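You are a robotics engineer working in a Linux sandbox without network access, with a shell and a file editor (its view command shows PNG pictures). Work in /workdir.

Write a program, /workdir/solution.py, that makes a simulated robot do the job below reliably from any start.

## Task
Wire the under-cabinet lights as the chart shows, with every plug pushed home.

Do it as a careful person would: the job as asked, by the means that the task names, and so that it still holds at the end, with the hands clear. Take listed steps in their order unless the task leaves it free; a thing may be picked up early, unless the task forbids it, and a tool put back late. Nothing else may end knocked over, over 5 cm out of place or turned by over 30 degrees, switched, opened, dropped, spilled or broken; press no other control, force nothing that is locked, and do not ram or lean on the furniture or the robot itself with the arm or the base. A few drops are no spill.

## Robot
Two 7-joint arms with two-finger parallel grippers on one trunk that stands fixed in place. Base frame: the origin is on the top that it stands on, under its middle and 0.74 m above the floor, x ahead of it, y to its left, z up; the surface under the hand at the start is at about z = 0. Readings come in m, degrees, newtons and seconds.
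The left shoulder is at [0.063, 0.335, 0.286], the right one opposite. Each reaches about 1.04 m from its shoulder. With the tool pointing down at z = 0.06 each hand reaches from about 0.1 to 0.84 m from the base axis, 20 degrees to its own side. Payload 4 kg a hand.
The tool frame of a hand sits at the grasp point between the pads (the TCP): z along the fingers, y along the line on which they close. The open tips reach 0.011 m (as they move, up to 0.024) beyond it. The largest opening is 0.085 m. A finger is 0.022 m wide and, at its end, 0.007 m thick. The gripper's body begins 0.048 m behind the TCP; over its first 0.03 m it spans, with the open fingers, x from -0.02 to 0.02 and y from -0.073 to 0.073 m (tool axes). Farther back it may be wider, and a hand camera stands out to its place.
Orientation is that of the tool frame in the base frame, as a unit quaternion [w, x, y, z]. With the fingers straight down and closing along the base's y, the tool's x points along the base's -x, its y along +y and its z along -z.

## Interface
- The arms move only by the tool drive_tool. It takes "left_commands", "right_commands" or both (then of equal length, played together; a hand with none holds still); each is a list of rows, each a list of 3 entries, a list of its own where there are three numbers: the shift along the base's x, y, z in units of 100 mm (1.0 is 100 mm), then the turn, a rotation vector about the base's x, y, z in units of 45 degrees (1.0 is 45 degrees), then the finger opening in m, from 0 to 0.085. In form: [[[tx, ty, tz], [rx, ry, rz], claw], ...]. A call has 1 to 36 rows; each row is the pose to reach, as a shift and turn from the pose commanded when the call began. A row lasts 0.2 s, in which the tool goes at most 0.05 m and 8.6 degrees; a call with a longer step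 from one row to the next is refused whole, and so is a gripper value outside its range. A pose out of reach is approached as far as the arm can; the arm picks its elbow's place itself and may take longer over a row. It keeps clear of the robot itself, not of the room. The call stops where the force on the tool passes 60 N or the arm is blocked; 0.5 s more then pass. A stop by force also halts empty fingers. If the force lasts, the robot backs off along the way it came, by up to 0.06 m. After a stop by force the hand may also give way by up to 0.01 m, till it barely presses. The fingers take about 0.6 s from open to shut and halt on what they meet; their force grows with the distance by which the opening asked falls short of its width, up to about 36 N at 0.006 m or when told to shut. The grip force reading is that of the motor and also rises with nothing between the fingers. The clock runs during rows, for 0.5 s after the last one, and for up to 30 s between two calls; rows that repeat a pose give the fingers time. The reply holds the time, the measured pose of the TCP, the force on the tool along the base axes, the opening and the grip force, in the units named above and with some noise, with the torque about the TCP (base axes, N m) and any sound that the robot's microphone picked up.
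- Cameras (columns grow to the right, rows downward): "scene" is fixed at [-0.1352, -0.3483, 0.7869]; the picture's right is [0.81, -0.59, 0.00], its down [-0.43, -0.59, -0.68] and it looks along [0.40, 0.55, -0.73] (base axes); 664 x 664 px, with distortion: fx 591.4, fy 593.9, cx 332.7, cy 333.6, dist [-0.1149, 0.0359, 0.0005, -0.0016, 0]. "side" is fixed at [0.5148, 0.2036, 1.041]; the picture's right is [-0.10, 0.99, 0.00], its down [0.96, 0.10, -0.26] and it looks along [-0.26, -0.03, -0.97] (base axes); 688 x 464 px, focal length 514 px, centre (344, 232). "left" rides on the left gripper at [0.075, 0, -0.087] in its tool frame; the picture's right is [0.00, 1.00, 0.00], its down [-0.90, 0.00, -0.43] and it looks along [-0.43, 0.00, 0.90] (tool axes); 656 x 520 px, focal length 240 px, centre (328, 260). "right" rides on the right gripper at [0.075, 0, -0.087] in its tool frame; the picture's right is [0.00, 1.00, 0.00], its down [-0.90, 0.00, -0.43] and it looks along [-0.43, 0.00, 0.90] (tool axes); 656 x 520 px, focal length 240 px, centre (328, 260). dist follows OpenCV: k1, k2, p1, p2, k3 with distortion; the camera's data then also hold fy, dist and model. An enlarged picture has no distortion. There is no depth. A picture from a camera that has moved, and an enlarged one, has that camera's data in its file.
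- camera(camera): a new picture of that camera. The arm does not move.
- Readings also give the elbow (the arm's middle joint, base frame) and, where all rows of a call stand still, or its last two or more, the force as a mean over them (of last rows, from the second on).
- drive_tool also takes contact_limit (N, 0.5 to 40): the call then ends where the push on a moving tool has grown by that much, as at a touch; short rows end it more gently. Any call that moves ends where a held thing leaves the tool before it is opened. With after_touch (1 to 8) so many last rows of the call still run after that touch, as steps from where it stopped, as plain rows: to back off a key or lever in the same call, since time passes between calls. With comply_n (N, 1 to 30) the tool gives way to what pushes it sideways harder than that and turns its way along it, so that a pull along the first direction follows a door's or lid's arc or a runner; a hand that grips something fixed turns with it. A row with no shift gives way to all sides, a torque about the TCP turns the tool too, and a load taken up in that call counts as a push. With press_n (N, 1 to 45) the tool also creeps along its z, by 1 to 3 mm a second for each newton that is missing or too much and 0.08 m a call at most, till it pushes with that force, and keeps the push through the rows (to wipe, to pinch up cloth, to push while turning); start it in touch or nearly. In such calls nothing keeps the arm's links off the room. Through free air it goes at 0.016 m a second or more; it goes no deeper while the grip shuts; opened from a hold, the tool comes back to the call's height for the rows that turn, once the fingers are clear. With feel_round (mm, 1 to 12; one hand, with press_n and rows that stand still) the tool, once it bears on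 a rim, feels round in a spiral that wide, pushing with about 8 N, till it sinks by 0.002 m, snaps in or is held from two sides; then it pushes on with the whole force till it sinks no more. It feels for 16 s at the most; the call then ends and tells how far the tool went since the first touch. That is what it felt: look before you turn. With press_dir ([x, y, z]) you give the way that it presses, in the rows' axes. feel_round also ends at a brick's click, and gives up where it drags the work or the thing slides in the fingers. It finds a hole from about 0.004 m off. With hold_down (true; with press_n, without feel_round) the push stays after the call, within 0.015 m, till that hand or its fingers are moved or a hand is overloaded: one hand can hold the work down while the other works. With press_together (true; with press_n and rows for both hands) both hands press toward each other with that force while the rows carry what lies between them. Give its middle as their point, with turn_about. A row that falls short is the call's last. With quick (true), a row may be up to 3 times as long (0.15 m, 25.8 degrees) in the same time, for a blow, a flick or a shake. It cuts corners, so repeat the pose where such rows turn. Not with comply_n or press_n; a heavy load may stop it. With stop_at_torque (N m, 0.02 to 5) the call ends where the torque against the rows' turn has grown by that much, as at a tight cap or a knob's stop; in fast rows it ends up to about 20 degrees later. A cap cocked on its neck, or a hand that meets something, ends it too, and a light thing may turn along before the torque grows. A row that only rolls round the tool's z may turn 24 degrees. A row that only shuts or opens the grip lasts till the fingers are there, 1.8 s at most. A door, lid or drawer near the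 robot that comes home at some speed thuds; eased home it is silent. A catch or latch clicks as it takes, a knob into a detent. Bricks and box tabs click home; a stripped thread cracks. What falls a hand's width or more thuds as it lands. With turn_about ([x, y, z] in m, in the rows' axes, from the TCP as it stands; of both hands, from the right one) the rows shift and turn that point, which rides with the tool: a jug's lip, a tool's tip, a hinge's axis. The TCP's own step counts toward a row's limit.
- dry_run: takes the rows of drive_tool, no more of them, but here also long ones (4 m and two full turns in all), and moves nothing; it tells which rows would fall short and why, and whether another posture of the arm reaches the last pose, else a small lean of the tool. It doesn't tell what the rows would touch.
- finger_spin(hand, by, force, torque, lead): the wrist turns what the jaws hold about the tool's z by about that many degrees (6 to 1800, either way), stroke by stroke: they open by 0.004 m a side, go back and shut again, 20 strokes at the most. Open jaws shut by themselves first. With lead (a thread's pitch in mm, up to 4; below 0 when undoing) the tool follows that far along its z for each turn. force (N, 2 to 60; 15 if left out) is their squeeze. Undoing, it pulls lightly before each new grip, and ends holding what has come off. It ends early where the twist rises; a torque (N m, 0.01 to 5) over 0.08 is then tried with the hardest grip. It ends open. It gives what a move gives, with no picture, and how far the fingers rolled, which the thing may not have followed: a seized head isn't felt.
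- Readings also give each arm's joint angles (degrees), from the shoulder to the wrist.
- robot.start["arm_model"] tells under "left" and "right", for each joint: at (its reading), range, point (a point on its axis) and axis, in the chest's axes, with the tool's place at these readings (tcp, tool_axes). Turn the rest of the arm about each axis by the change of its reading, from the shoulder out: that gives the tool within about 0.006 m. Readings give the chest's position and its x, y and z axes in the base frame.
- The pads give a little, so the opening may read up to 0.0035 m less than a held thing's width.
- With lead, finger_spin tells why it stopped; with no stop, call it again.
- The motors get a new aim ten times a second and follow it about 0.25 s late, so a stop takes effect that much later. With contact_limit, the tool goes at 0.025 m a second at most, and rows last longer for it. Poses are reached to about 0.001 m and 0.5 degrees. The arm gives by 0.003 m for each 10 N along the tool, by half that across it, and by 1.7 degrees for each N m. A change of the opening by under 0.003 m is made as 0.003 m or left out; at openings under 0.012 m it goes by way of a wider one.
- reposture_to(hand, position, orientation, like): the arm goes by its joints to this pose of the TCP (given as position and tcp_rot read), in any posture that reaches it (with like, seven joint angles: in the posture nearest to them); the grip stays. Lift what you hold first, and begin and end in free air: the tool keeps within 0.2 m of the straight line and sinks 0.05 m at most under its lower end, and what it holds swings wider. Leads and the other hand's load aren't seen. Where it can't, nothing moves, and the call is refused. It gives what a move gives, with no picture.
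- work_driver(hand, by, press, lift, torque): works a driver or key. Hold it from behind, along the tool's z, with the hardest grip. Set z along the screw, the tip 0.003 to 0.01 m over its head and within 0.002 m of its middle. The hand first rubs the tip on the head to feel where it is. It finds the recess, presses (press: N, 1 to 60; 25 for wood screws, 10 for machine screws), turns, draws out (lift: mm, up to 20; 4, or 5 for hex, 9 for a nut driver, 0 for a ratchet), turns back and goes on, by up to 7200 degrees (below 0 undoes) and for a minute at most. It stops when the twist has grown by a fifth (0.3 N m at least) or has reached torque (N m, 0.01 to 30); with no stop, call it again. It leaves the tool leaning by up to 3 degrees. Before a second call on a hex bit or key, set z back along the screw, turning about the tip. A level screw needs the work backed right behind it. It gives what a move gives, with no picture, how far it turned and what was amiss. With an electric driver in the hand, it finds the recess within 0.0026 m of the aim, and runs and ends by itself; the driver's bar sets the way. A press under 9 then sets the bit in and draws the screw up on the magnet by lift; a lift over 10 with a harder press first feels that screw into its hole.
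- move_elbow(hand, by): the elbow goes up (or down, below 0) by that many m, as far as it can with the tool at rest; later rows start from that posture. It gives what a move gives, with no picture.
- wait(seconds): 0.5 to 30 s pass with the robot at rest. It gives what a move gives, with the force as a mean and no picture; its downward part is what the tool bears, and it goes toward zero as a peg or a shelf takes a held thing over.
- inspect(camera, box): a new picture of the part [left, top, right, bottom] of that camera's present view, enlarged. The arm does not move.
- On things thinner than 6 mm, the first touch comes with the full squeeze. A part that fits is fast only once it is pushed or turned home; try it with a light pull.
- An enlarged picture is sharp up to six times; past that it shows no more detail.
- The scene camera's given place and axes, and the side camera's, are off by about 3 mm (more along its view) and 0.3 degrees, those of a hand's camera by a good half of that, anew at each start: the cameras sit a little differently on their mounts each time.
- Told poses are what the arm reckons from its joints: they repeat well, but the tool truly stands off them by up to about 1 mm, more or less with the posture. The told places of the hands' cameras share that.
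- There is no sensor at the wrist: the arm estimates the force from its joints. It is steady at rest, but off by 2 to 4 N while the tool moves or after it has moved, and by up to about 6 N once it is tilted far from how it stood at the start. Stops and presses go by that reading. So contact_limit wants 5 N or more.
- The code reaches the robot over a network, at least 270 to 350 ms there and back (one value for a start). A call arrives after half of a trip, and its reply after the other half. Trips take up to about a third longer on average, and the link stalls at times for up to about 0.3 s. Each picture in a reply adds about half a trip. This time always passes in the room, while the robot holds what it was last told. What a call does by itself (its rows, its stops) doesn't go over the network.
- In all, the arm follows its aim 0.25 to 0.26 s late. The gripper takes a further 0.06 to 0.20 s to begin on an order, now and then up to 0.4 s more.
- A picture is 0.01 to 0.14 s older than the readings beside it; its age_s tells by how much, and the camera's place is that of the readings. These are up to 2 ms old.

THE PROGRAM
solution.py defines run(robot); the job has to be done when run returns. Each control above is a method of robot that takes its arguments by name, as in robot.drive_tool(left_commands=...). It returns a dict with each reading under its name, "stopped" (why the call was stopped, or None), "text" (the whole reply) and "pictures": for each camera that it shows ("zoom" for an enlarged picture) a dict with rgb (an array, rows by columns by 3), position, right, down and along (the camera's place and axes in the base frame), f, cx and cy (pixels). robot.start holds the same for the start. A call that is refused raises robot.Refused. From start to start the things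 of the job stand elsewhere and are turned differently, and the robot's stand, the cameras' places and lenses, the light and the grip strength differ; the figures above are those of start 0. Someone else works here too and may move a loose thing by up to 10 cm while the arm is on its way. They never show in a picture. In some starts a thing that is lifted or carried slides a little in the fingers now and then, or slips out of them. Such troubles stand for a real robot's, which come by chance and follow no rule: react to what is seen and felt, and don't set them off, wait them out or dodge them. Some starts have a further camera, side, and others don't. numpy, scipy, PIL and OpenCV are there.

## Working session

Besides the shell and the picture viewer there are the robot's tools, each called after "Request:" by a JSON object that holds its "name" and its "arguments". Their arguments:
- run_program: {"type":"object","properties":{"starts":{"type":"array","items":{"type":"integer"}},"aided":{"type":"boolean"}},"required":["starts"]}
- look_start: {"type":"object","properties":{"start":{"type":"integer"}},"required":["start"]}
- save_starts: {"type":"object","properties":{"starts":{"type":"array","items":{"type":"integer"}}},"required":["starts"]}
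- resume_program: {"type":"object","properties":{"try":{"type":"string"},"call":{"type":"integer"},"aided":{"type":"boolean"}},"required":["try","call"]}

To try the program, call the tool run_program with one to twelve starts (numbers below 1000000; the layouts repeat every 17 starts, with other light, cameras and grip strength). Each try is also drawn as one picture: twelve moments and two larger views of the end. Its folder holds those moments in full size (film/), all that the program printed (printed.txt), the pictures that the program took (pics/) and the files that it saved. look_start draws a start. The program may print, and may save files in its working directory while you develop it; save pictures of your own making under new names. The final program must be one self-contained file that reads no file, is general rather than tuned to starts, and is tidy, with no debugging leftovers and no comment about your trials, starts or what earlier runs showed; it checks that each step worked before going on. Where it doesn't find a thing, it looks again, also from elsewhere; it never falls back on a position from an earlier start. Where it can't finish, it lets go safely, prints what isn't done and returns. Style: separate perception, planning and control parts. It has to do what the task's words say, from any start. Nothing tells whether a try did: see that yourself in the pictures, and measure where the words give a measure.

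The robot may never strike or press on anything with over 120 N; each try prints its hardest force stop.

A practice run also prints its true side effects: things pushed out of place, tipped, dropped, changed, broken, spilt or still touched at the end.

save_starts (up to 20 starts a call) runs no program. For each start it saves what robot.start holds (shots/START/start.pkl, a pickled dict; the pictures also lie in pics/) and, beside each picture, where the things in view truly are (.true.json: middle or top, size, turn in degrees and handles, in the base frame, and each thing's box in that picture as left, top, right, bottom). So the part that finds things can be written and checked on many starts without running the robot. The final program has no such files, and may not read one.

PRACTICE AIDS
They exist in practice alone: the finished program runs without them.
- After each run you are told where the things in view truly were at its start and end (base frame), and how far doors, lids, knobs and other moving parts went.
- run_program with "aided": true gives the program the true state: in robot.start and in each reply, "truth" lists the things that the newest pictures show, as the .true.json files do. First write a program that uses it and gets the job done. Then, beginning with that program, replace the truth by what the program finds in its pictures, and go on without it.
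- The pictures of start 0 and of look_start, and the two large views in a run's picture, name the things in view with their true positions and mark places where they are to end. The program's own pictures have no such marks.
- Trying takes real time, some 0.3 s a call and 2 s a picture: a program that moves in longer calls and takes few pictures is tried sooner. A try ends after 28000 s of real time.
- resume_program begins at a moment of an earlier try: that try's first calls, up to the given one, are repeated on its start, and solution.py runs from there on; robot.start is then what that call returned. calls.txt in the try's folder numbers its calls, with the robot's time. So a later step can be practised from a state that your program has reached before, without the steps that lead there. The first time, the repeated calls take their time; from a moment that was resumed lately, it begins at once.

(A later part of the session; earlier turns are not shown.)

```bash
cd /workdir && cat src/00_head.py src/10_geometry.py src/60_plan.py
```

```text
"""Wire the under-cabinet lights as the chart shows, with every plug pushed home.

The file has four parts: geometry, perception, planning and control.
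Lengths are in metres and angles in degrees unless a name says otherwise.
"""
import contextlib
import itertools
import re
from dataclasses import dataclass, field, replace

import cv2
import numpy as np
from scipy import ndimage
from scipy.spatial.transform import Rotation

# The board, in its own axes: x into the sockets, y to the left, z up from the
# table, with the origin under the controller's IN socket.
SOCKETS = {
    "DRIVER OUT": 0.3035, "DIMMER IN": 0.2225, "DIMMER OUT": 0.1845, "SINK": 0.088,
    "CONTROLLER IN": 0.0, "CONTROLLER 1": -0.038, "CONTROLLER 2": -0.076,
    "CONTROLLER 3": -0.114, "RANGE": -0.217, "PANTRY": -0.332,
}
SOCKET_HEIGHT = 0.032
SOCKET_RADIUS = 0.0033
LABEL_DEPTH, LABEL_HEIGHT = 0.013, 0.046
BOARD_FRONT, BOARD_BACK, BOARD_LEFT, BOARD_RIGHT = -0.011, 0.10, 0.43, -0.41
BOARD_TOP = 0.018
CHART_FOOT, CHART_SLOPE = 0.15, (0.175, 0.0, 0.265)  # the chart leans back, behind the board

# A plug, in its own axes: x along the pin, with the origin where the pin leaves the body.
PIN_LENGTH, PIN_RADIUS = 0.010, 0.00275
BODY_LENGTH, BODY_HALF = 0.026, 0.006
SLEEVE_LENGTH, SLEEVE_RADII = 0.009, (0.0036, 0.0024)
PLUG_TAIL = BODY_LENGTH + SLEEVE_LENGTH
CORD_RADIUS, CORD_LENGTH = 0.0018, 0.406

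# The gripper, in tool axes.
FINGER_REACH, FINGER_HALF_WIDTH, FINGER_THICKNESS = 0.024, 0.011, 0.007
FULLY_OPEN, PLUG_OPENING = 0.085, 0.019
LOW_TIPS, HIGH_TIPS = 0.002, 0.0048  # over the table; the high ones pass over a cord
FINGERS_IN_VIEW = 0.14  # slope in a hand camera's picture below which the open fingers begin


# =============================================================================
# Geometry
# =============================================================================

UP = np.array([0.0, 0.0, 1.0])
FINGERS_DOWN = np.diag([-1.0, 1.0, -1.0])


def wrap(angle):
    return (angle + 180.0) % 360.0 - 180.0


def unit(vector):
    return vector / np.maximum(np.linalg.norm(vector, axis=-1, keepdims=True), 1e-12)


def heading_of(vector):
    return np.degrees(np.arctan2(vector[1], vector[0]))


def beyond(excess, scale):
    """A cost that is zero up to an excess of zero, and one at `scale`."""
    return (np.maximum(excess, 0) / scale) ** 2


def turn(heading=0.0, roll=0.0, pitch=0.0):
    """Axes that head so, are rolled about that heading, and then raise their x by pitch."""
    return Rotation.from_euler("ZXY", [heading, roll, -pitch], degrees=True).as_matrix()


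def turn_angles(axes):
    heading, roll, dip = Rotation.from_matrix(axes).as_euler("ZXY", degrees=True)
    return np.array([heading, roll, -dip])


@dataclass(frozen=True)
class Frame:
    """A place and three axes (the columns of `axes`)."""
    origin: np.ndarray
    axes: np.ndarray

    def __matmul__(self, other):
        return Frame(self.point(other.origin), self.axes @ other.axes)

    def inverse(self):
        return Frame(-self.origin @ self.axes, self.axes.T)

    def point(self, local):
        return self.origin + np.asarray(local, float) @ self.axes.T

    def local(self, point):
        return (np.asarray(point, float) - self.origin) @ self.axes

    def shifted(self, shift):
        return Frame(self.origin + shift, self.axes)

    def at_height(self, height):
        return Frame(np.array([self.origin[0], self.origin[1], height]), self.axes)

    def nudged(self, step):
        """This frame moved by step[:3] and turned by step[3:] (radians), in its own axes."""
        return self @ Frame(np.asarray(step[:3], float), Rotation.from_rotvec(step[3:]).as_matrix())

    @property
    def heading(self):
        return heading_of(self.axes[:, 0])


def frame(origin, heading=0.0, roll=0.0, pitch=0.0):
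    return Frame(np.array(origin, float), turn(heading, roll, pitch))


def tool_frame(origin, heading=0.0, roll=0.0, pitch=0.0):
    """A tool pose: fingers down, the camera behind, leaning forward by pitch."""
    return Frame(np.array(origin, float), turn(heading, roll, pitch) @ FINGERS_DOWN)


def tool_angles(pose):
    return turn_angles(pose.axes @ FINGERS_DOWN)


def angle_between(first, second):
    return np.degrees(Rotation.from_matrix(first.axes.T @ second.axes).magnitude())


def interpolate(start, end, step, spin=0.0, turn_step=8.0):
    """Tool poses from start (left out) to end; spin adds whole turns about the vertical."""
    angles = tool_angles(start)
    change = wrap(tool_angles(end) - angles) + [spin, 0.0, 0.0]
    shift = end.origin - start.origin
    count = int(max(1, np.ceil(np.linalg.norm(shift) / step), np.ceil(np.abs(change).sum() / turn_step)))
    return [tool_frame(start.origin + shift * share, *(angles + change * share))
            for share in np.arange(1, count + 1) / count]


def approach(start, end, step=0.02):
    """Tool poses that lead straight to the end and rest there."""
    return [*interpolate(start, end, step), end]


@dataclass(frozen=True)
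class View:
    """A picture with its camera (axes: right, down, along). Pixel centres are whole numbers."""
    rgb: np.ndarray
    camera: Frame
    focal: np.ndarray
    centre: np.ndarray
    distortion: tuple = ()

    @staticmethod
    def of(picture):
        axes = np.column_stack([picture["right"], picture["down"], picture["along"]])
        camera = Frame(np.array(picture["position"], float), Rotation.from_matrix(axes).as_matrix())
        return View(np.asarray(picture["rgb"]), camera,
                    np.array([picture["f"], picture.get("fy", picture["f"])], float),
                    np.array([picture["cx"], picture["cy"]], float) - 0.5,
                    tuple(picture.get("dist", ())))

    @property
    def size(self):
        return np.array(self.rgb.shape[1::-1])

    def project(self, points):
        local = self.camera.local(points)
        flat = local[..., :2] / np.maximum(local[..., 2:], 1e-4)
        if any(self.distortion):
            k1, k2, p1, p2, k3 = self.distortion[:5]
            x, y = np.clip(flat[..., 0], -1.2, 1.2), np.clip(flat[..., 1], -1.2, 1.2)
            r2 = x * x + y * y
            gain = 1 + r2 * (k1 + r2 * (k2 + r2 * k3))
            flat = np.stack([x * gain + 2 * p1 * x * y + p2 * (r2 + 2 * x * x),
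                             y * gain + p1 * (r2 + 2 * y * y) + 2 * p2 * x * y], axis=-1)
        return flat * self.focal + self.centre

    def shows(self, pixels, margin=0.0):
        return np.all((pixels >= margin) & (pixels <= self.size - 1 - margin), axis=-1)

    def sample(self, points):
        """The colours at a grid of points in space, and which of them lie in the picture."""
        pixels = np.clip(self.project(points), -9999, 9999).astype(np.float32)
        colours = cv2.remap(self.rgb, pixels[..., 0], pixels[..., 1], cv2.INTER_LINEAR)
        return colours.astype(np.float32), self.shows(pixels, 1.0)


def plane_grid(origin, across, down, columns, rows):
    """Points origin + column * across + row * down, as an array of rows by columns by 3."""
    column, row = np.meshgrid(np.arange(columns), np.arange(rows))
    return origin + column[..., None] * across + row[..., None] * down


def robust_fit(misses_of, values, soft, rounds=6):
    """Makes both the misses and the values small; misses far beyond `soft` hardly count."""
    for _ in range(rounds):
        misses = misses_of(values)
        slopes = np.column_stack([(misses_of(values + step) - misses) / 1e-4 for step in 1e-4 * np.eye(len(values))])
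        weighted = slopes.T / (1 + (misses / soft) ** 2)
        values = values - np.linalg.solve(weighted @ slopes + np.eye(len(values)), weighted @ misses + values)
    return values


# =============================================================================
# Planning: what an arm can do
# =============================================================================

TRANSIT_HEIGHT = 0.10
CARRY_RISE = 0.03
HOVER = 0.06
EASY_TWIST = 140
CHANGE_OF_HANDS = 1.0


class ArmModel:
    """An arm as shoulder, elbow and wrist, for judging how well it can follow a path."""

    def __init__(self, model, chest):
        points = np.array(model["point"])
        self.mast, self.foot, self.other_foot = chest.point([np.zeros(3), points[0], points[0] * [1, -1, 1]])[:, :2]
        self.shoulder = chest.point(points[1])
        self.upper = np.linalg.norm(points[3] - points[1])
        self.fore = np.linalg.norm(points[5] - points[3])
        self.hand = np.linalg.norm(np.array(model["tcp"]) - points[5])
        self.swivel_sign = np.sign(model["axis"][0][2])
        self.twist_sign = np.sign(np.dot(model["axis"][6], model["tool_axes"][2]))
        self.board = None
        self.other_hand = None

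    def wrist(self, pose):
        return pose.origin - self.hand * pose.axes[:, 2]

    def _posture(self, wrists, axes, swing):
        """The elbows, the wrist's hinges, its bends and its twists, with the elbow swung so far from its top."""
        reach = np.linalg.norm(wrists - self.shoulder, axis=1, keepdims=True)
        line, swing = (wrists - self.shoulder) / reach, np.radians(swing)[:, None]
        run = (self.upper ** 2 + reach ** 2 - self.fore ** 2) / (2 * reach)
        rise = unit(UP - line * line[:, 2:]) * np.sqrt(np.maximum(self.upper ** 2 - run ** 2, 0))
        elbows = self.shoulder + line * run + rise * np.cos(swing) + np.cross(rise, line) * np.sin(swing)
        forearm, across, along = unit(wrists - elbows), axes[:, :, 1], axes[:, :, 2]
        hinges = np.cross(along, forearm)
        bends = np.arccos(np.clip(np.sum(forearm * along, axis=1), -1, 1))
        twists = np.arctan2(np.sum(np.cross(hinges, across) * along, axis=1), np.sum(hinges * across, axis=1))
        return elbows, hinges, np.degrees(bends), np.degrees(np.unwrap(twists))

    def plain_joints(self, pose):
        """Roughly the joint angles at that pose with the elbow on top and the shoulder facing the wrist."""
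        wrist = self.wrist(pose)
        (elbow,), _, (bend,), (twist,) = self._posture(wrist[None], pose.axes[None], np.zeros(1))
        upper, fore = unit(elbow - self.shoulder), unit(wrist - elbow)
        lean, fold = np.degrees(np.arccos([upper[2], np.dot(upper, fore)]))
        return np.array([self.swivel_sign * heading_of(wrist - self.shoulder), lean, 0.0, fold, 0.0, bend,
                         self.twist_sign * twist])

    def _can_relieve(self, wrists, axes, twists):
        """Whether swinging the elbow, short of the board's back, keeps the wrist off the end of its twist."""
        elbows = self._posture(wrists, axes, np.sign(twists) * np.clip(np.abs(twists) - EASY_TWIST, 0, 80))[0]
        if self.board.local(elbows)[:, 0].max() > max(0.2, self.board.local(self.shoulder)[0] + 0.035):
            return False
        relief = np.abs(wrap(self._posture(wrists, axes, np.sign(twists) * 70)[3] - twists))
        return np.all(np.abs(twists) - np.minimum(relief, 48) < 171)

    def _crowding(self, wrists):
        """A cost for coming near the robot's mast, the other arm's foot and the other hand."""
        spans, offset = wrists[:, :2] - self.foot, self.mast - self.foot
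        shares = np.clip(spans @ offset / np.sum(spans ** 2, axis=1), 0, 1)
        to_mast = np.linalg.norm(spans * shares[:, None] - offset, axis=1).min()
        to_foot, to_hand = (np.linalg.norm(wrists[:, :2] - place[:2], axis=1).min()
                            for place in (self.other_foot, self.other_hand))
        if to_mast < 0.13 or to_foot < 0.175:
            return np.inf
        return beyond(0.17 - to_mast, 0.02) + beyond(0.23 - to_foot, 0.03) + beyond(0.32 - to_hand, 0.04)

    def strain(self, poses, twist_now=None):
        """Zero for an easy path, growing toward the joints' ends, infinite beyond them.

        With twist_now the arm stands at the first pose; without, its wrist may be wound either way.
        """
        axes = np.array([pose.axes for pose in poses])
        wrists = np.array([pose.origin for pose in poses]) - self.hand * axes[:, :, 2]
        ahead = slice(0 if twist_now is None else min(2, len(poses) - 1), None)
        reach = np.linalg.norm(wrists[ahead] - self.shoulder, axis=1)
        slack = self.upper + self.fore - reach.max()
        if slack < 0.006 or reach.min() < 0.255:
            return np.inf
        _, hinges, bends, twists = self._posture(wrists, axes, np.zeros(len(poses)))
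        anchor = (twists.max() + twists.min()) / 2 if twist_now is None else twists[0] - twist_now
        twists -= 360 * np.round(anchor / 360)
        wrists, axes, hinges, bends, twists = (values[ahead] for values in (wrists, axes, hinges, bends, twists))
        bent_back = np.sum(hinges * unit(np.cross(wrists - self.shoulder, UP)), axis=1) < -0.05
        if bends.max() > 113 or bends.min() < 6 or bent_back.any() or not self._can_relieve(wrists, axes, twists):
            return np.inf
        return float(beyond(0.035 - slack, 0.02) + beyond(0.30 - reach.min(), 0.03) + self._crowding(wrists)
                     + beyond(25 - bends.min(), 10) + beyond(bends.max() - 103, 8)
                     + beyond(np.abs(twists).max() - EASY_TWIST, 40))

    def sweep(self, start, end, spin=0.0, step=0.04):
        """Poses from start to end that keep the wrist over a straight line."""
        path = interpolate(start, end, step, spin)
        first, last = self.wrist(start), self.wrist(end)
        for share, pose in zip(np.arange(1, len(path) + 1) / len(path), path):
            pose.origin[:2] += (first + share * (last - first) - self.wrist(pose))[:2]
        return path

    def route(self, start, end, spin=0.0):
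        """Up to a free height, across, and down to the end."""
        above_start = start.at_height(max(start.origin[2], TRANSIT_HEIGHT))
        above_end = end.at_height(max(end.origin[2], TRANSIT_HEIGHT))
        path = interpolate(start, above_start, 0.04) if start.origin[2] < TRANSIT_HEIGHT - 0.005 else []
        path += self.sweep(above_start, above_end, spin)
        return path + (interpolate(above_end, end, 0.03) if end.origin[2] < TRANSIT_HEIGHT else [])


def plan_route(arm, start, twist, goal, then=()):
    """(cost, poses) of the easiest way through free air to the goal: direct, or by a stop in easy reach."""
    def rated(route):
        return arm.strain([start, *route, *then], twist) + 0.02 * len(route), route

    options = [rated(arm.route(start, goal, spin)) for spin in (0, 360, -360)]
    if min(cost for cost, _ in options) > arm.strain([goal, *then]) + 3:
        azimuth = heading_of((start.origin + goal.origin) / 2 - arm.shoulder)
        for radius, heading in itertools.product((0.35, 0.5), (tool_angles(start)[0], tool_angles(goal)[0])):
            stop = tool_frame((arm.shoulder + radius * turn(azimuth)[:, 0]) * [1, 1, 0] + 0.2 * UP, heading)
            if arm.board.local(stop.origin)[0] < 0.03:
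                options += [rated(arm.route(start, stop, first) + arm.route(stop, goal, second))
                            for first, second in ((0, 0), (360, 0), (-360, 0), (0, 360), (0, -360))]
< truncated lines 327-440 >
...d):
    """How far the fingers stand out past the front of the plug's body, at the height of the housings."""
    corners = box_corners((-FINGER_HALF_WIDTH, FINGER_HALF_WIDTH), (0.0,), (FINGER_REACH - 0.022, FINGER_REACH))
    return hold.local(corners)[:, 0].max()


def carry_path(arm, start, end, step=0.03):
    height = max(start.origin[2], end.origin[2]) + CARRY_RISE
    lifted, arrived = start.at_height(height), end.at_height(height)
    return interpolate(start, lifted, step) + arm.sweep(lifted, arrived, step=step) + interpolate(arrived, end, step)


def stand_off(pitch, seat_roll):
    """How far before its socket a held plug shows against the table rather than the board."""
    return 0.06 + 0.0011 * max(pitch, 0) + 0.0004 * abs(seat_roll)


@dataclass
class Situation:
    """What a step is planned from."""
    arms: dict
    working: str  # the hand that is not parked
    table: TableMap
    taken: list  # the filled sockets
    tries: int  # how many steps have been spent on this plug
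    pinched: list  # where its cord has been pinched in them


@dataclass
class Transfer:
    """How one hand takes a plug (pitch, roll) and offers it to a socket (seat_roll)."""
    side: str
    plug: Plug
    socket: str
    pitch: float
    roll: float
    seat_roll: float
    cost: float = 0.0

    def grasp(self, clearance=LOW_TIPS):
        return plug_grasp(self.plug.pose, self.pitch, self.roll, clearance)

    def seat(self, board):
        return seat_pose(board, self.socket, self.seat_roll)

    def offer(self, board, hold):
        return before_seat(self.seat(board), hold, stand_off(self.pitch, self.seat_roll))

    def path(self, arm, board):
        grasp = self.grasp()
        hold = hold_of(grasp, self.plug.pose)
        return [backed(grasp, HOVER), grasp, *carry_path(arm, grasp, self.offer(board, hold), 0.08),
                before_seat(self.seat(board), hold, -0.004)]


def transfers(now, plug, socket):
    """All ways to take that plug to the socket."""
    board = now.table.board
    seat_rolls = (0, 10, -10, 20, -20) + (() if neighbours(socket) else (28, -28, 34, -34, 39, -39))
    for (side, arm), pitch in itertools.product(now.arms.items(), (0, 8, -8, 15, -15, 22, 30)):
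        grasps = {roll: plug_grasp(plug.pose, pitch, roll, LOW_TIPS) for roll in (0, 8, -8)}
        roll = min(grasps, key=lambda roll: arm.strain([grasps[roll]]) + (roll / 5) ** 2)
        if np.isinf(arm.strain([grasps[roll]])) or not clears_board(grasps[roll], board, now.taken):
            continue
        hold = hold_of(grasps[roll], plug.pose)

        def seating_cost(seat_roll):
            seat, gaps = seat_pose(board, socket, seat_roll), (stand_off(pitch, seat_roll), -0.004)
            return arm.strain([before_seat(seat, hold, gap) for gap in gaps]) + (seat_roll / 25) ** 2

        transfer = Transfer(side, plug, socket, pitch, roll, min(seat_rolls, key=seating_cost))
        transfer.cost = (arm.strain(transfer.path(arm, board)) + (pitch / 14) ** 2 + (roll / 5) ** 2
                         + (transfer.seat_roll / 25) ** 2 + CHANGE_OF_HANDS * (side != now.working))
        if np.isfinite(transfer.cost):
            yield transfer


def is_free(table, plug):
    return plug.mishaps < 2 and finger_room(table, plug) is not None


def plan_transfer(now, options):
    """The easiest transfer of the most fitting of these free plugs, or None."""
    ways = []
    for plug, socket, cost in options:
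        cost += 3 * plug.mishaps + (finger_room(now.table, plug) > LOW_TIPS)
        ways += [(cost + 0.15 * way.cost, way) for way in transfers(now, plug, socket)]
    return min(ways, key=lambda entry: entry[0])[1] if ways else None


# =============================================================================
# Planning: bringing a plug to where a transfer is open
# =============================================================================

def lying_costs(now, plug, socket, middles, forwards):
    """How badly the plug would lie with its middle and its pin's way at each of these.

    The more tries it has taken, the farther it is to move.
    """
    table, board = now.table, now.table.board
    room = ndimage.distance_transform_edt(table.clutter(plug, plug.cord) == 0) * table.CELL
    spines = middles[:, None] + forwards[:, None] * np.array([-0.015, 0.0, 0.015])[:, None] + table.HEIGHT * UP
    reach = np.min([np.linalg.norm(middles[:, :2] - arm.shoulder[:2], axis=1) for arm in now.arms.values()], axis=0)
    moved = np.linalg.norm((middles - plug.middle)[:, :2], axis=1)
    return (beyond(0.032 - table.at(room, spines, 0.02).min(axis=1), 0.006) + off_limits(board, middles)
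            + beyond(reach - 0.64, 0.03) + beyond(0.23 - reach, 0.02)
            + beyond(1 - moved / (0.035 + 0.02 * min(now.tries, 6)), 0.15)
            + 5 * (1 - table.at(table.seen.astype(np.float32), spines).mean(axis=1))
            + beyond(np.linalg.norm(middles - board.point([-0.1, SOCKETS[socket], 0.0]), axis=1), 0.3)
            + 0.7 * (1 - forwards @ board.axes[:, 0]))


def off_limits(board, points):
    """A cost for lying too near the board or the table's edge."""
    depths = board.local(points)[:, 0]
    return beyond(depths + 0.085, 0.01) + beyond(-0.255 - depths, 0.015)


@dataclass
class Relay:
    """One hand takes a plug, from behind or (flip) from its front, and lays its middle down at the goal."""
    side: str
    plug: Plug
    flip: float
    pitch: float
    goal: Frame

    def grasp(self, clearance=LOW_TIPS):
        return pinch_pose(self.plug.middle, self.plug.pose.heading + self.flip, self.pitch, 0.0, clearance,
                          PLUG_OPENING)

    def release(self, grasp):
        lying = frame(self.plug.middle * [1, 1, 0], self.plug.pose.heading)
        return (self.goal @ lying.inverse() @ grasp).shifted(0.003 * UP)

    def path(self, arm, board):
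        grasp = self.grasp()
        return [backed(grasp, HOVER), grasp, *carry_path(arm, grasp, self.release(grasp), 0.08)]


def plan_relay(now, plug, socket):
    """The easiest way to lay a free plug down facing the board, such that a transfer can follow, or None."""
    board = now.table.board
    goals = [board @ frame([depth, side, 0.0], heading) for depth in np.arange(-0.22, -0.08, 0.03)
             for side in np.arange(-0.36, 0.4, 0.03) for heading in (0, 30, -30)]
    middles, forwards = np.array([goal.origin for goal in goals]), np.array([goal.axes[:, 0] for goal in goals])
    costs = lying_costs(now, plug, socket, middles, forwards) + np.linalg.norm(middles - plug.middle, axis=1) / 0.15
    if plug.mate is not None and plug.mate.socket:
        costs += beyond(np.linalg.norm(middles - plug.mate.tail, axis=1) - 0.6 * CORD_LENGTH, 0.01)
    for choice in np.argsort(costs)[:8]:
        laid = replace(plug, pose=goals[choice] @ frame([BODY_LENGTH / 2, 0.0, BODY_HALF]))
        relays = []
        for (side, arm), flip, pitch in itertools.product(now.arms.items(), (0, 180), (0, 15, -15, 30, -30)):
            relay = Relay(side, plug, flip, pitch, goals[choice])
            if all(clears_board(pose, board, now.taken) for pose in (relay.grasp(), relay.release(relay.grasp()))):
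                cost = arm.strain(relay.path(arm, board)) + (pitch / 14) ** 2 + CHANGE_OF_HANDS * (side != now.working)
                relays += [(cost, relay)] if np.isfinite(cost) else []
        if relays and any(transfers(now, laid, socket)):
            return min(relays, key=lambda entry: entry[0])[1]
    return None


@dataclass
class Tug:
    """One hand pinches a cord at a point (with that heading and pitch) and drags it by shift."""
    side: str
    colour: str
    point: np.ndarray
    heading: float
    pitch: float
    opening: float
    cost: float
    shift: np.ndarray = None

    def pinch(self, clearance=0.001):
        return pinch_pose(self.point, self.heading, self.pitch, 0.0, clearance, self.opening)

    def path(self):
        lifted = self.pinch().shifted(0.016 * UP)
        return [backed(self.pinch(), HOVER), self.pinch(), lifted, lifted.shifted(self.shift)]


def pinches(now, plug):
    """(index, tug) for the best pinch at each point of the plug's cord that lies bare."""
    table, cord, mate = now.table, plug.cord, plug.mate
    clutter = table.clutter(plug, cord)
    last = len(cord) - (28 if mate is not None and mate.socket else 6)
    for index in range(5, last, 3):
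        point, along = cord[index], heading_of(cord[index - 2] - cord[index + 2])
        if table.at(table.layers[plug.colour], cord[index - 2:index + 3]).mean() < 0.4:
            continue
        if any(np.linalg.norm(point - spot) < 0.018 for spot in now.pinched):
            continue
        options, spot_cost = [], index / 15 + beyond(cords_between_pads(table, point, along) - 1.15, 0.17)
        for skew, opening in ((0, 0.016), (20, 0.022), (-20, 0.022), (38, 0.028), (-38, 0.028)):
            reach = opening / 2 + FINGER_THICKNESS + 0.002
            footprint = frame(point, along + skew).point(patch((-0.014, 0.014), (-reach, reach), 0.0))
            crowd = table.at(clutter, footprint).sum()
            for (side, arm), flip, pitch in itertools.product(now.arms.items(), (0, 180), (0, 20, -20, -35, -48)):
                cost = (spot_cost + crowd / 10 + (skew / 22) ** 2 + (pitch / 28) ** 2
                        + CHANGE_OF_HANDS * (side != now.working))
                options.append(Tug(side, plug.colour, point, along + skew + flip, pitch, opening, cost))
        best, lowest = None, np.inf
        for tug in sorted(options, key=lambda tug: tug.cost):
            if tug.cost < lowest:
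                pinch = tug.pinch()
                tug.cost += now.arms[tug.side].strain([backed(pinch, HOVER), pinch])
                if tug.cost < lowest and clears_board(pinch, table.board, now.taken):
                    best, lowest = tug, tug.cost
        if best is not None:
            yield index, best


def trail(chain, shifts):
    """Where the points of a chain end when its first one is dragged by each of the shifts."""
    links = np.linalg.norm(np.diff(chain, axis=0), axis=1)
    points = np.repeat(chain[None], len(shifts), axis=0)
    for share in np.linspace(0, 1, 31)[1:]:
        points[:, 0] = chain[0] + share * shifts
        for k, link in enumerate(links):
            points[:, k + 1] = points[:, k] + link * unit(points[:, k + 1] - points[:, k])
    return points


def plan_tug(now, plug, socket):
    """The pull on its cord that leaves the plug lying free and in easy reach, or None."""
    board = now.table.board
    shifts = np.array([length * turn(heading)[:, 0] for heading in range(0, 360, 15)
                       for length in (0.05, 0.07, 0.09, 0.12, 0.15, 0.19, 0.24, 0.3)])
    tugs = []
    for index, tug in sorted(pinches(now, plug), key=lambda entry: entry[1].cost)[:10]:
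        chain = np.array([*plug.cord[index:0:-3], plug.tail, plug.middle]) * [1, 1, 0]
        ends = trail(chain, shifts)
        middles, drops = ends[:, -1], ends[:, 0]
        costs = (tug.cost + lying_costs(now, plug, socket, middles, unit(middles - ends[:, -2]))
                 + off_limits(board, drops) + np.linalg.norm(shifts, axis=1) / 0.15)
        if plug.mate is not None and plug.mate.socket:
            spare = np.linalg.norm(np.diff(plug.cord[index:], axis=0), axis=1).sum() - 0.035
            costs[np.linalg.norm(drops - plug.mate.tail, axis=1) > spare] = np.inf
        for choice in np.argsort(costs)[:12]:
            option = replace(tug, shift=shifts[choice], cost=costs[choice])
            option.cost += now.arms[tug.side].strain(option.path())
            if np.isfinite(option.cost) and clears_board(option.pinch().shifted(option.shift), board, now.taken):
                tugs.append(option)
    return min(tugs, key=lambda tug: tug.cost, default=None)


# =============================================================================
# Planning: the next step
# =============================================================================

def hidden_mate(plug):
    """A stand-in for the plug that must be at the far end of this one's cord. It can only be pulled at."""
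    pose = frame(plug.cord[-1], heading_of(plug.cord[-1] - plug.cord[-3])) @ frame([PLUG_TAIL, 0.0, 0.0])
    return Plug(plug.colour, pose, mate=plug, cord=plug.cord[::-1], mishaps=2)


def next_plugs(link, links, loose, seated, board, bold):
    """(plug, socket, cost) for each plug that may go into a socket of this link next.

    With `bold`, a lead will do of which only one plug shows.
    """
    def place_of(*plugs):
        return np.mean([board.local(plug.middle)[1] for plug in plugs])

    empty = [end for end in link.ends if end not in seated]
    if len(empty) == 1:
        first = next(seated[end] for end in link.ends if end in seated)
        if first.mate in loose:
            return [(first.mate, empty[0], 0.0)]
        return [(hidden_mate(first), empty[0], 0.0)] if bold else []
    own = [plug for plug in loose if plug.colour == link.colour]
    leads = [(plug, plug.mate) for plug in own if plug.mate in loose and place_of(plug) > place_of(plug.mate)]
    if not leads:
        return [(plug, end, abs(place_of(plug) - SOCKETS[end]) / 0.1)
                for plug in own for end in empty if bold and plug.mate is None]
    rank = sum(other.colour == link.colour and other.place > link.place and not set(other.ends) & set(seated)
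               for other in links)
    lead = sorted(leads, key=lambda lead: -place_of(*lead))[min(rank, len(leads) - 1)]
    options = []
    for plug, socket in zip(lead, sorted(link.ends, key=lambda end: -SOCKETS[end])):
        span = np.linalg.norm(board.point(socket_place(socket)) - plug.mate.middle)
        options.append((plug, socket, beyond(span - 0.2, 0.1) + beyond(0.14 - span, 0.05)))
    return options


def plan_step(now, options):
    """A transfer where one is open, else a relay, else a tug, else None.

    A plug is rather brought into the open than plugged in while another cord touches it, or while it is
    not certain to belong to the lead that it is to complete. Both scruples fade as the tries go by.
    """
    def sure(choices):
        return [(plug, socket, cost) for plug, socket, cost in choices
                if plug.mate is None or not plug.mate.socket or plug.certainty >= min(18, 30 - 2.5 * now.tries)]

    free = [(plug, socket, cost) for plug, socket, cost in options if is_free(now.table, plug)]
    bare = [(plug, socket, cost) for plug, socket, cost in free if now.tries >= 4 or not is_touched(now.table, plug)]
    relays = (plan_relay(now, plug, socket) for plug, socket, _ in bare)
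    tugs = (plan_tug(now, plug, socket) for plug, socket, _ in options)
    return (plan_transfer(now, sure(bare)) or next(filter(None, relays), None)
            or min(filter(None, tugs), key=lambda tug: tug.cost, default=None) or plan_transfer(now, sure(free)))
```

```bash
cd /workdir && cat src/70_hand.py src/80_job.py
```

```text
# =============================================================================
# Control: one hand
# =============================================================================

LIGHT_PUSH, FIRM_PUSHES, EXTRA_PUSH = 14, (24, 24, 30, 36), 8  # newtons
CORD_PULL, PLUG_PULL = 12, 40
ROCKING = (0.3, 0.6, 0.9, 1.2, 1.5, 1.5, 1.5, 1.2, 0.9, 0.6, 0.3, 0.0, 0.0)  # shares of a lean to take back


class Setback(Exception):
    """A step did not work out, and has to be planned anew from a fresh look."""


class Hand:
    """One arm with its gripper and camera."""
    ROWS_A_CALL = 21

    def __init__(self, robot, side, arm):
        self.robot, self.side, self.arm = robot, side, arm
        self.calibration = None
        self.readings = robot.start
        self.opening = FULLY_OPEN
        self.unseated_a_plug = False
        self.first_pose = self.pose
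        self.wide_view = View.of(robot.start["pictures"][side])
        self.mount = self.pose.inverse() @ self.wide_view.camera

    @property
    def pose(self):
        w, x, y, z = self.readings[f"{self.side}_tcp_rot"]
        return Frame(np.array(self.readings[f"{self.side}_position"]), Rotation.from_quat([x, y, z, w]).as_matrix())

    @property
    def force(self):
        return np.array(self.readings[f"{self.side}_force"])

    @property
    def width(self):
        return self.readings[f"{self.side}_gripper_width"]

    @property
    def joints(self):
        return self.readings[f"{self.side}_joint angles"]

    @property
    def twist(self):
        return self.arm.twist_sign * self.joints[6]

    @property
    def contorted(self):
        """Whether the shoulder has turned over, which leaves its joints little room."""
        return abs(self.joints[0] - self.arm.plain_joints(self.pose)[0]) > 85

    @property
    def holds_plug(self):
        return self.opening == 0 and abs(self.width - 2 * BODY_HALF + 0.0005) < 0.0022

    @property
    def holds_cord(self):
        return self.opening == 0 and 0.0007 < self.width < 0.0045

    @property
    def board(self):
        return self.calibration.board

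    @property
    def heard_snap(self):
        return self._heard("snap")

    def _heard(self, sound):
        return any(line.startswith("heard") and sound in line for line in self.readings["text"].splitlines())

    def _drive(self, base, poses, **options):
        rows = [[((pose.origin - base.origin) / 0.1).tolist(),
                 (Rotation.from_matrix(pose.axes @ base.axes.T).as_rotvec(degrees=True) / 45).tolist(),
                 self.opening] for pose in poses]
        self.readings = self.robot.drive_tool(**{f"{self.side}_commands": rows}, **options)
        self.unseated_a_plug |= self._heard("pop")
        return not self.readings["stopped"] and "out of reach" not in self.readings["text"]

    def follow(self, path, **options):
        """Drives through these poses, and tells whether it came to the last."""
        base = self.pose
        poses = [pose for start, end in zip([base, *path], path) for pose in interpolate(start, end, 0.045, 0.0, 8.3)]
        for first in range(0, len(poses), self.ROWS_A_CALL):
            part = poses[first:first + self.ROWS_A_CALL]
            if not self._drive(base, part, **options):
                return False
            base = part[-1]
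        return True

    def move(self, goal, step=0.02, **options):
        """Goes straight to the goal and comes to rest there."""
        return self.follow(approach(self.pose, goal, step), **options)

    def stay(self, rows, **options):
        return self._drive(self.pose, [self.pose] * rows, **options)

    def ease_off(self, way):
        """Takes back a push along that way."""
        for _ in range(3):
            if -np.dot(self.force, way) > 6:
                self.stay(6, press_n=3, press_dir=way.tolist())

    def set_opening(self, opening):
        self.opening = opening
        self.stay(3)

    def recover(self):
        """Brings the arm to an easy pose near by, and into a plain posture."""
        rest = rest_pose(self.arm, self.pose)
        if not self.follow([*self.arm.route(self.pose, rest), rest]) or self.contorted:
            orientation = np.roll(Rotation.from_matrix(rest.axes).as_quat(), 1)
            with contextlib.suppress(self.robot.Refused):
                self.readings = self.robot.reposture_to(
                    hand=self.side, position=rest.origin.tolist(), orientation=orientation.tolist(),
                    like=self.arm.plain_joints(rest).tolist())

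    def travel(self, goal, then=(), opening=None):
        """Goes through free air to the goal, with the wrist wound so that the poses in `then` can follow."""
        self.opening = self.opening if opening is None else opening
        for last_try in (False, False, True):
            cost, route = plan_route(self.arm, self.pose, self.twist, goal, then)
            if np.isfinite(cost) and self.follow([*route, goal]) and (last_try or not self.contorted):
                return
            self.recover()
        raise Setback(f"the {self.side} hand found no way to {goal.origin.round(2)}")

    def park(self):
        self.travel(park_pose(self.arm, self.pose, self.twist), opening=FULLY_OPEN)

    def grip_at(self, pose):
        """Comes down round a plug with the fingers a little open, shuts them, and tells whether it has it."""
        self.opening = PLUG_OPENING
        arrived = self.move(backed(pose, 0.02), 0.01) and self.move(pose, contact_limit=9)
        if arrived and pose.local(self.pose.origin)[2] > -0.003:
            self.set_opening(0.0)
        return self.holds_plug

    def carry(self, path, **options):
        """Takes the held plug through these poses."""
        if not (self.holds_plug and self.follow(path, **options) and self.holds_plug):
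            raise Setback("the plug did not arrive")

    def let_go(self):
        if self.opening < PLUG_OPENING:
            self.set_opening(PLUG_OPENING)
        if self.pose.origin[2] < TRANSIT_HEIGHT - 0.005:
            self.move(backed(self.pose, 0.045), 0.015)

    def picture(self, box=None):
        """A view as the robot tells it, enlarged to the box if there is one."""
        if box is None:
            return View.of(self.robot.camera(camera=self.side)["pictures"][self.side])
        return View.of(self.robot.inspect(camera=self.side, box=[int(round(edge)) for edge in box])["pictures"]["zoom"])

    def picture_of(self, points, margin):
        """A view as the robot tells it, enlarged to these points and a margin round them."""
        wide = replace(self.wide_view, camera=self.pose @ self.mount)
        pixels = wide.project(np.array(points))
        border = margin * wide.focal / wide.camera.local(np.array(points))[:, 2].min()
        low, high = pixels.min(axis=0) - border, pixels.max(axis=0) + border
        half = wide.size / 2 * np.clip(np.max((high - low) / wide.size), 1 / 5, 1)
        centre = np.clip((low + high) / 2, half, wide.size - half)
        return self.picture([*(centre - half), *(centre + half)])

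    def look_at(self, points, margin):
        return self.calibration.corrected(self.picture_of(points, margin))

    def look_down(self):
        """Views that together show all that lies on the near side of the fingers."""
        (width, height), centre = self.wide_view.size, self.wide_view.centre
        rows = centre[1] + FINGERS_IN_VIEW * self.wide_view.focal[1]
        columns = rows * width / height
        return [self.calibration.corrected(self.picture([left, 0, left + columns, rows]))
                for left in (0, width - columns)]

    def sight_sockets(self, told_view, names, search):
        """Adds the sockets in the view to the calibration, and gives their pixels."""
        view = self.calibration.corrected(told_view)
        pixels = {name: find_socket(view, self.board, name, search) for name in names}
        pixels = {name: pixel for name, pixel in pixels.items() if pixel is not None}
        for name, pixel in pixels.items():
            self.calibration.add(told_view, name, pixel)
        self.calibration.solve()
        return pixels

    def calibrate(self, board):
        """Sights sockets from several sides, and tells whether they are where the board should have them."""
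        self.calibration = Calibration(board)
        for name, poses in calibration_poses(self.arm, board)[:2]:
            names = [name, *neighbours(name)]
            self.travel(poses[0], poses[1:], FULLY_OPEN)
            for pose in poses:
                self.move(pose, 0.04)
                places = self.board.point([socket_place(name) for name in names])
                self.sight_sockets(self.picture_of(places, 0.016), names, 0.012)
            if self.calibration.solve() >= 4:
                return True
        return False


# =============================================================================
# Control: plugging in and pulling
# =============================================================================

def look_closely(hand, point, reach):
    return TableMap([hand.look_at([point], reach)], hand.board, (), hand.board.local(point), (0.06, 0.06))


def take(hand, step, seated):
    """Grips the plug of a transfer or relay after a close look at it, and gives its pose in the tool's axes."""
    plug, path = step.plug, step.path(hand.arm, hand.board)
    hand.travel(path[0], path[1:], FULLY_OPEN)
    table = look_closely(hand, plug.middle, 0.045)
    found = next((other for other in find_loose_plugs(table, plug.colour, seated) if other.lies_like(plug)), None)
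    if found is None:
        raise Setback("the plug is no longer there")
    plug.pose = found.pose
    clearance = finger_room(table, plug)
    if clearance is None:
        plug.mishaps += 1
        raise Setback("the plug is covered")
    if not hand.grip_at(step.grasp(clearance)):
        raise Setback("the fingers did not get the plug")
    return hold_of(hand.pose, plug.pose)


def aim(hand, transfer, hold):
    """Looks at the held plug and its socket together, and gives the seat and the hold as they are."""
    expected = hand.pose @ hold
    told = hand.picture_of([transfer.seat(hand.board).origin, expected.point([-PLUG_TAIL, 0, 0])], 0.012)
    pixel = hand.sight_sockets(told, [transfer.socket], 0.005).get(transfer.socket)
    view, seat = hand.calibration.corrected(told), transfer.seat(hand.board)
    if pixel is not None:
        seat = Frame(nearest_on_ray(view, pixel, seat.origin), seat.axes)
    hold = hand.pose.inverse() @ (fit_held_plug(view, transfer.plug.colour, hand.pose, expected) or expected)
    if fingers_lead(hold) > -0.0005:
        raise Setback("the plug has slid too deep into the fingers")
    return seat, hold


def enter(hand, seat, hold):
    """Pushes lightly, feeling round if need be, and tells whether the pin is in the socket."""
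    def gap():
        return -seat.local((hand.pose @ hold).origin)[0]

    way = seat.axes[:, 0]
    hand.follow([hand.pose.shifted(way * (gap() + 0.001))], contact_limit=7)
    if not hand.heard_snap and hand.holds_plug:
        hand.stay(10, press_n=LIGHT_PUSH, press_dir=way.tolist())
    if gap() > PIN_LENGTH - 0.002 and not hand.heard_snap and hand.holds_plug:
        hand.stay(3, press_n=LIGHT_PUSH, press_dir=way.tolist(), feel_round=4)
    return hand.heard_snap or gap() < PIN_LENGTH - 0.002


def push_home(hand, seat, hold):
    """Pushes harder and harder till the plug snaps, and tells whether it did.

    A push drives the tool aside and makes it lean, and both bind the pin. So the pushes take turns
    at giving way sideways and at rocking the plug back through square. The snap comes a little
    short of flush, so one harder push follows it.
    """
    way, last_force = seat.axes[:, 0], LIGHT_PUSH
    for force, rocking in itertools.product(FIRM_PUSHES, (False, True)):
        plug = hand.pose @ hold
        if hand.heard_snap or not hand.holds_plug or seat.local(plug.origin)[0] > 0.004:
            break
        if rocking:
            lean = np.clip(Rotation.from_matrix(plug.axes.T @ seat.axes).as_rotvec(), -0.06, 0.06)
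            hand.follow([plug.nudged([0, 0, 0, *(share * lean)]) @ hold.inverse() for share in ROCKING],
                        press_n=force, press_dir=way.tolist())
        else:
            hand.stay(10, press_n=force, press_dir=way.tolist(), comply_n=3)
        last_force = force
    snapped = hand.heard_snap
    if snapped and hand.holds_plug:
        hand.stay(8, press_n=min(last_force + EXTRA_PUSH, max(FIRM_PUSHES)), press_dir=way.tolist(), comply_n=3)
    return snapped


def draw_back(hand, transfer, hold):
    """Draws the held plug straight off its socket, and back to where it is offered."""
    way = transfer.seat(hand.board).axes[:, 0]
    hand.ease_off(way)
    hand.carry([hand.pose.shifted(-0.015 * way)], contact_limit=PLUG_PULL)
    hand.carry(approach(hand.pose, transfer.offer(hand.board, hold)))


def leave_seated(hand, seat):
    hand.ease_off(seat.axes[:, 0])
    hand.let_go()


def plug_in(hand, transfer, hold):
    """Carries the held plug to its socket and pushes it home. One that won't go is put back where it lay."""
    grasp = hand.pose
    try:
        offer = transfer.offer(hand.board, hold)
        hand.carry([*carry_path(hand.arm, grasp, offer), offer], contact_limit=CORD_PULL)
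        for _ in range(3):
            seat, hold = aim(hand, transfer, hold)
            for gap in (PIN_LENGTH + 0.004, PIN_LENGTH + 0.003):
                hand.carry(approach(hand.pose, before_seat(seat, hold, gap)))
            entered = enter(hand, seat, hold)
            if entered and push_home(hand, seat, hold):
                leave_seated(hand, seat)
                return True
            draw_back(hand, transfer, hold)
            if entered:
                raise Setback("the plug did not snap home")
        raise Setback("the pin did not find the socket")
    except Setback:
        if hand.holds_plug:
            hand.follow(carry_path(hand.arm, hand.pose, grasp.shifted(0.003 * UP)), contact_limit=CORD_PULL)
        raise


def push_again(hand, transfer, gap):
    """Takes a plug anew that stands out of its socket by about that gap, and tells whether it snaps home now.

    If it doesn't, something is caught behind it. It is then drawn out and laid down, to be freed.
    """
    seat, hold = transfer.seat(hand.board), hold_of(transfer.grasp(), transfer.plug.pose)
    grip = before_seat(seat, hold, gap)
    hand.travel(backed(grip, HOVER), [grip], PLUG_OPENING)
    if not hand.grip_at(grip):
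        raise Setback("the plug is not in its socket")
    if push_home(hand, seat, hold):
        leave_seated(hand, seat)
        return True
    draw_back(hand, transfer, hold)
    aside = hand.pose.shifted(-0.025 * seat.axes[:, 0])
    hand.follow([aside, aside.shifted((BODY_HALF + 0.004 - SOCKET_HEIGHT) * UP)], contact_limit=CORD_PULL)
    hand.let_go()
    return False


def lay_over(hand, relay, seated):
    """Takes a plug and lays it down at the relay's goal, or where its cord holds it back."""
    take(hand, relay, seated)
    release = relay.release(hand.pose)
    if not hand.follow(carry_path(hand.arm, hand.pose, release), contact_limit=CORD_PULL):
        hand.follow([hand.pose.at_height(release.origin[2])], contact_limit=CORD_PULL)
    hand.let_go()


def pull(hand, tug):
    """Pinches a cord after a close look at it, drags it, and lays it down."""
    path = tug.path()
    hand.travel(path[0], path[1:], FULLY_OPEN)
    table = look_closely(hand, tug.point, 0.04)
    point = find_cord(table, tug.colour, tug.point, tug.heading)
    if point is None:
        raise Setback("the cord is no longer there")
    if cords_between_pads(table, point, tug.heading) > 1.5:
        raise Setback("the fingers would catch another cord as well")
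    tug = replace(tug, point=point)
    hand.opening = tug.opening
    if hand.move(backed(tug.pinch(), 0.015), 0.012) and hand.move(tug.pinch(0.005), 0.01):
        hand.follow([hand.pose.shifted(-0.009 * UP)], contact_limit=6)
        hand.move(hand.pose.shifted(0.0005 * UP))
        hand.set_opening(0.0)
    if not hand.holds_cord:
        raise Setback("the fingers did not get the cord")
    lifted = hand.pose.shifted(0.016 * UP)
    there = lifted.shifted(tug.shift)
    hand.follow([lifted, there, there.shifted(-0.011 * UP)], contact_limit=CORD_PULL)
    hand.let_go()


# =============================================================================
# Control: the job
# =============================================================================

class Job:
    ROUNDS, STEPS_A_PLUG = 4, 14
    HOME_GAP = 0.0012
    LOOKS_ROUND = ((0.0, 0.0, 0.0), (-0.1, 0.0, 0.12), (-0.05, -0.15, 0.12), (-0.05, 0.1, 0.12))
    LOOKS_ASIDE = (0.0, -0.16, 0.16, -0.36, 0.36)

    def __init__(self, robot):
        self.robot = robot
        chest = Frame(np.array(robot.start["chest position"]), np.array(robot.start["chest axes"]).T)
        self.arms = {side: ArmModel(robot.start["arm_model"][side], chest) for side in ("left", "right")}
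        self.hands = {side: Hand(robot, side, arm) for side, arm in self.arms.items()}
        self.pillars = [(chest.origin[:2], 0.11)] + [(arm.foot, 0.07) for arm in self.arms.values()]
        self.board, self.working = None, None
        self.links, self.loose = [], []
        self.seated, self.transfers, self.standing_out = {}, {}, {}

    def do(self):
        if self.locate_board() and self.study_chart():
            for _ in range(self.ROUNDS):
                for socket, gap in self.standing_out.items():
                    self.attempt(self.mend, socket, gap)
                for link in self.links:
                    while not self.is_wired(link) and self.seat_a_plug(link):
                        continue
                self.check_plugs()
                if all(map(self.is_wired, self.links)) and not self.standing_out:
                    return

    def is_wired(self, link):
        return all(end in self.seated for end in link.ends)

    def attempt(self, action, *arguments):
        """The result of an action, or None, with the hands free again, where it met a setback."""
        try:
            return action(*arguments)
        except (Setback, self.robot.Refused):
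            for hand in self.hands.values():
                hand.let_go()
            return None

    def use(self, side):
        """Gives that hand, with the other one parked out of its way."""
        if side != self.working:
            for hand in self.hands.values():
                if hand.side != side:
                    hand.park()
            self.working = side
        return self.hands[side]

    def look_from(self, place, pitch, leeway):
        """Brings a hand's camera to about that place (board axes), and gives the hand."""
        side, pose = plan_look(self.arms, self.working, self.board, place, pitch, leeway)
        hand = self.use(side)
        hand.travel(pose, opening=FULLY_OPEN)
        return hand

    def locate_board(self):
        """Finds the board and calibrates both hands on it, with new pictures from elsewhere if need be."""
        views = [View.of(picture) for picture in self.robot.start["pictures"].values()]
        for shift in self.LOOKS_ROUND:
            if any(shift):
                for hand in self.hands.values():
                    hand.follow(hand.arm.route(hand.pose, hand.first_pose.shifted(shift)))
                views = [hand.picture() for hand in self.hands.values()]
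                views.append(View.of(self.robot.camera(camera="scene")["pictures"]["scene"]))
            board = find_board(views)
            if board is not None and self.attempt(self.settle_on, board):
                return True
        return False

    def settle_on(self, board):
        self.board, self.working = board, None
        for arm in self.arms.values():
            arm.board = board
        for arm, other in itertools.permutations(self.arms.values()):
            arm.other_hand = park_place(other)
        return all(self.use(side).calibrate(board) for side in self.hands)

    def study_chart(self):
        for y, height in ((0.0, 0.28), (0.08, 0.24), (-0.08, 0.24), (0.2, 0.32), (-0.2, 0.32)):
            self.links = self.attempt(self.look_at_chart, y, height) or []
            if self.links:
                return True
        return False

    def look_at_chart(self, y, height):
        hand = self.look_from([0.03, y, height], 44, 0.05)
        corners = chart_face(hand.board).point(box_corners((-y - 0.33, -y + 0.33), (-0.16, 0.0), (0.0,)))
        return read_chart(hand.look_at(corners, 0.0), hand.board)

    def seat_a_plug(self, link):
        """Gets one more of the link's plugs into its socket, and tells whether it did."""
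        empty, idle, pinched = set(link.ends) - set(self.seated), 0, []
        looks = itertools.cycle(link.place + aside for aside in self.LOOKS_ASIDE)
        look = next(looks)
        for tries in range(self.STEPS_A_PLUG):
            table, step = self.attempt(self.survey, look), None
            if table is not None:
                options = next_plugs(link, self.links, self.loose, self.seated, table.board, bold=idle >= 2)
                step = plan_step(Situation(self.arms, self.working, table, list(self.seated), tries, pinched), options)
            if step is None:
                idle, look = idle + 1, next(looks)
            else:
                idle = 0
                self.attempt(self.carry_out, step, pinched)
            if any(hand.unseated_a_plug for hand in self.hands.values()):
                self.check_plugs()
            if empty & set(self.seated):
                return True
        return False

    def carry_out(self, step, pinched):
        if isinstance(step, Tug):
            pinched.append(step.point)
            pull(self.use(step.side), step)
            return
        step.plug.mishaps += 1
        if isinstance(step, Relay):
            lay_over(self.use(step.side), step, self.seated.values())
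        else:
            self.connect(step)

    def survey(self, y):
        """Looks down on the table at that place along the board, and finds the leads there."""
        hand = self.look_from([-0.135, y, 0.30], 0, 0.12)
        table = TableMap(hand.look_down(), hand.board, self.pillars)
        seated, before, self.loose = list(self.seated.values()), self.loose, []
        for colour in COLOURS:
            expected = sum(link.colour == colour and end not in self.seated for link in self.links for end in link.ends)
            if expected:
                self.loose += find_leads(table, colour, before, seated, expected)
        return table

    def connect(self, transfer):
        hand, plug, socket = self.use(transfer.side), transfer.plug, transfer.socket
        hold = take(hand, transfer, self.seated.values())
        snapped = self.attempt(plug_in, hand, transfer, hold)
        if not snapped and self.is_empty(socket):
            raise Setback("the socket is still empty")
        plug.socket, plug.pose = socket, transfer.seat(hand.board)
        self.seated[socket], self.transfers[socket] = plug, transfer
        self.loose.remove(plug)
        if not snapped:
            self.mend(socket, PIN_LENGTH / 2)

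    def mend(self, socket, gap):
        """Sees to a plug that stands out of its socket."""
        transfer = self.transfers[socket]
        hand = self.use(transfer.side)
        if not self.attempt(push_again, hand, transfer, gap):
            self.strike_off_if_empty(socket)
        hand.unseated_a_plug = False

    def strike_off_if_empty(self, socket):
        if self.attempt(self.is_empty, socket):
            self.seated.pop(socket).socket = None

    def is_empty(self, socket):
        hand = self.look_from([-0.03, SOCKETS[socket], 0.11], 30, 0.04)
        view = hand.look_at([hand.board.point(socket_place(socket))], 0.012)
        return find_socket(view, hand.board, socket, 0.004) is not None

    def measure_gaps(self, sockets):
        """How far the plugs stand out of these neighbouring sockets, as seen from above."""
        hand = self.look_from([0.02, np.mean([SOCKETS[socket] for socket in sockets]), 0.11], 0, 0.04)
        seats = {socket: self.transfers[socket].seat(hand.board) for socket in sockets}
        view = hand.look_at([seat.point([-BODY_LENGTH, 0.0, 0.0]) for seat in seats.values()], 0.022)
        return {socket: seated_gap(view, self.seated[socket].colour, seat) for socket, seat in seats.items()}

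    def check_plugs(self):
        """Looks whether every plug is still home, and notes those that stand out or have come off."""
        self.standing_out = {}
        for hand in self.hands.values():
            hand.unseated_a_plug = False
        for group in socket_groups(self.seated):
            for socket, gap in (self.attempt(self.measure_gaps, group) or dict.fromkeys(group)).items():
                if gap is None or gap > self.HOME_GAP:
                    self.strike_off_if_empty(socket)
                    if gap is not None and socket in self.seated:
                        self.standing_out[socket] = gap

    def finish(self):
        """Takes the hands clear, and prints what isn't done."""
        for hand in self.hands.values():
            hand.let_go()
        if self.working is not None:
            self.attempt(self.hands[self.working].park)
        if not self.links:
            print("Not done: nothing is wired, since the board was not found or the chart could not be read.")
        for link in self.links:
            if not self.is_wired(link):
                print(f"Not done: the {link}.")
        for socket in self.standing_out:
            print(f"Not done: the plug in {socket} is not pushed home.")


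def run(robot):
    job = Job(robot)
    try:
        job.do()
    finally:
        job.finish()
```

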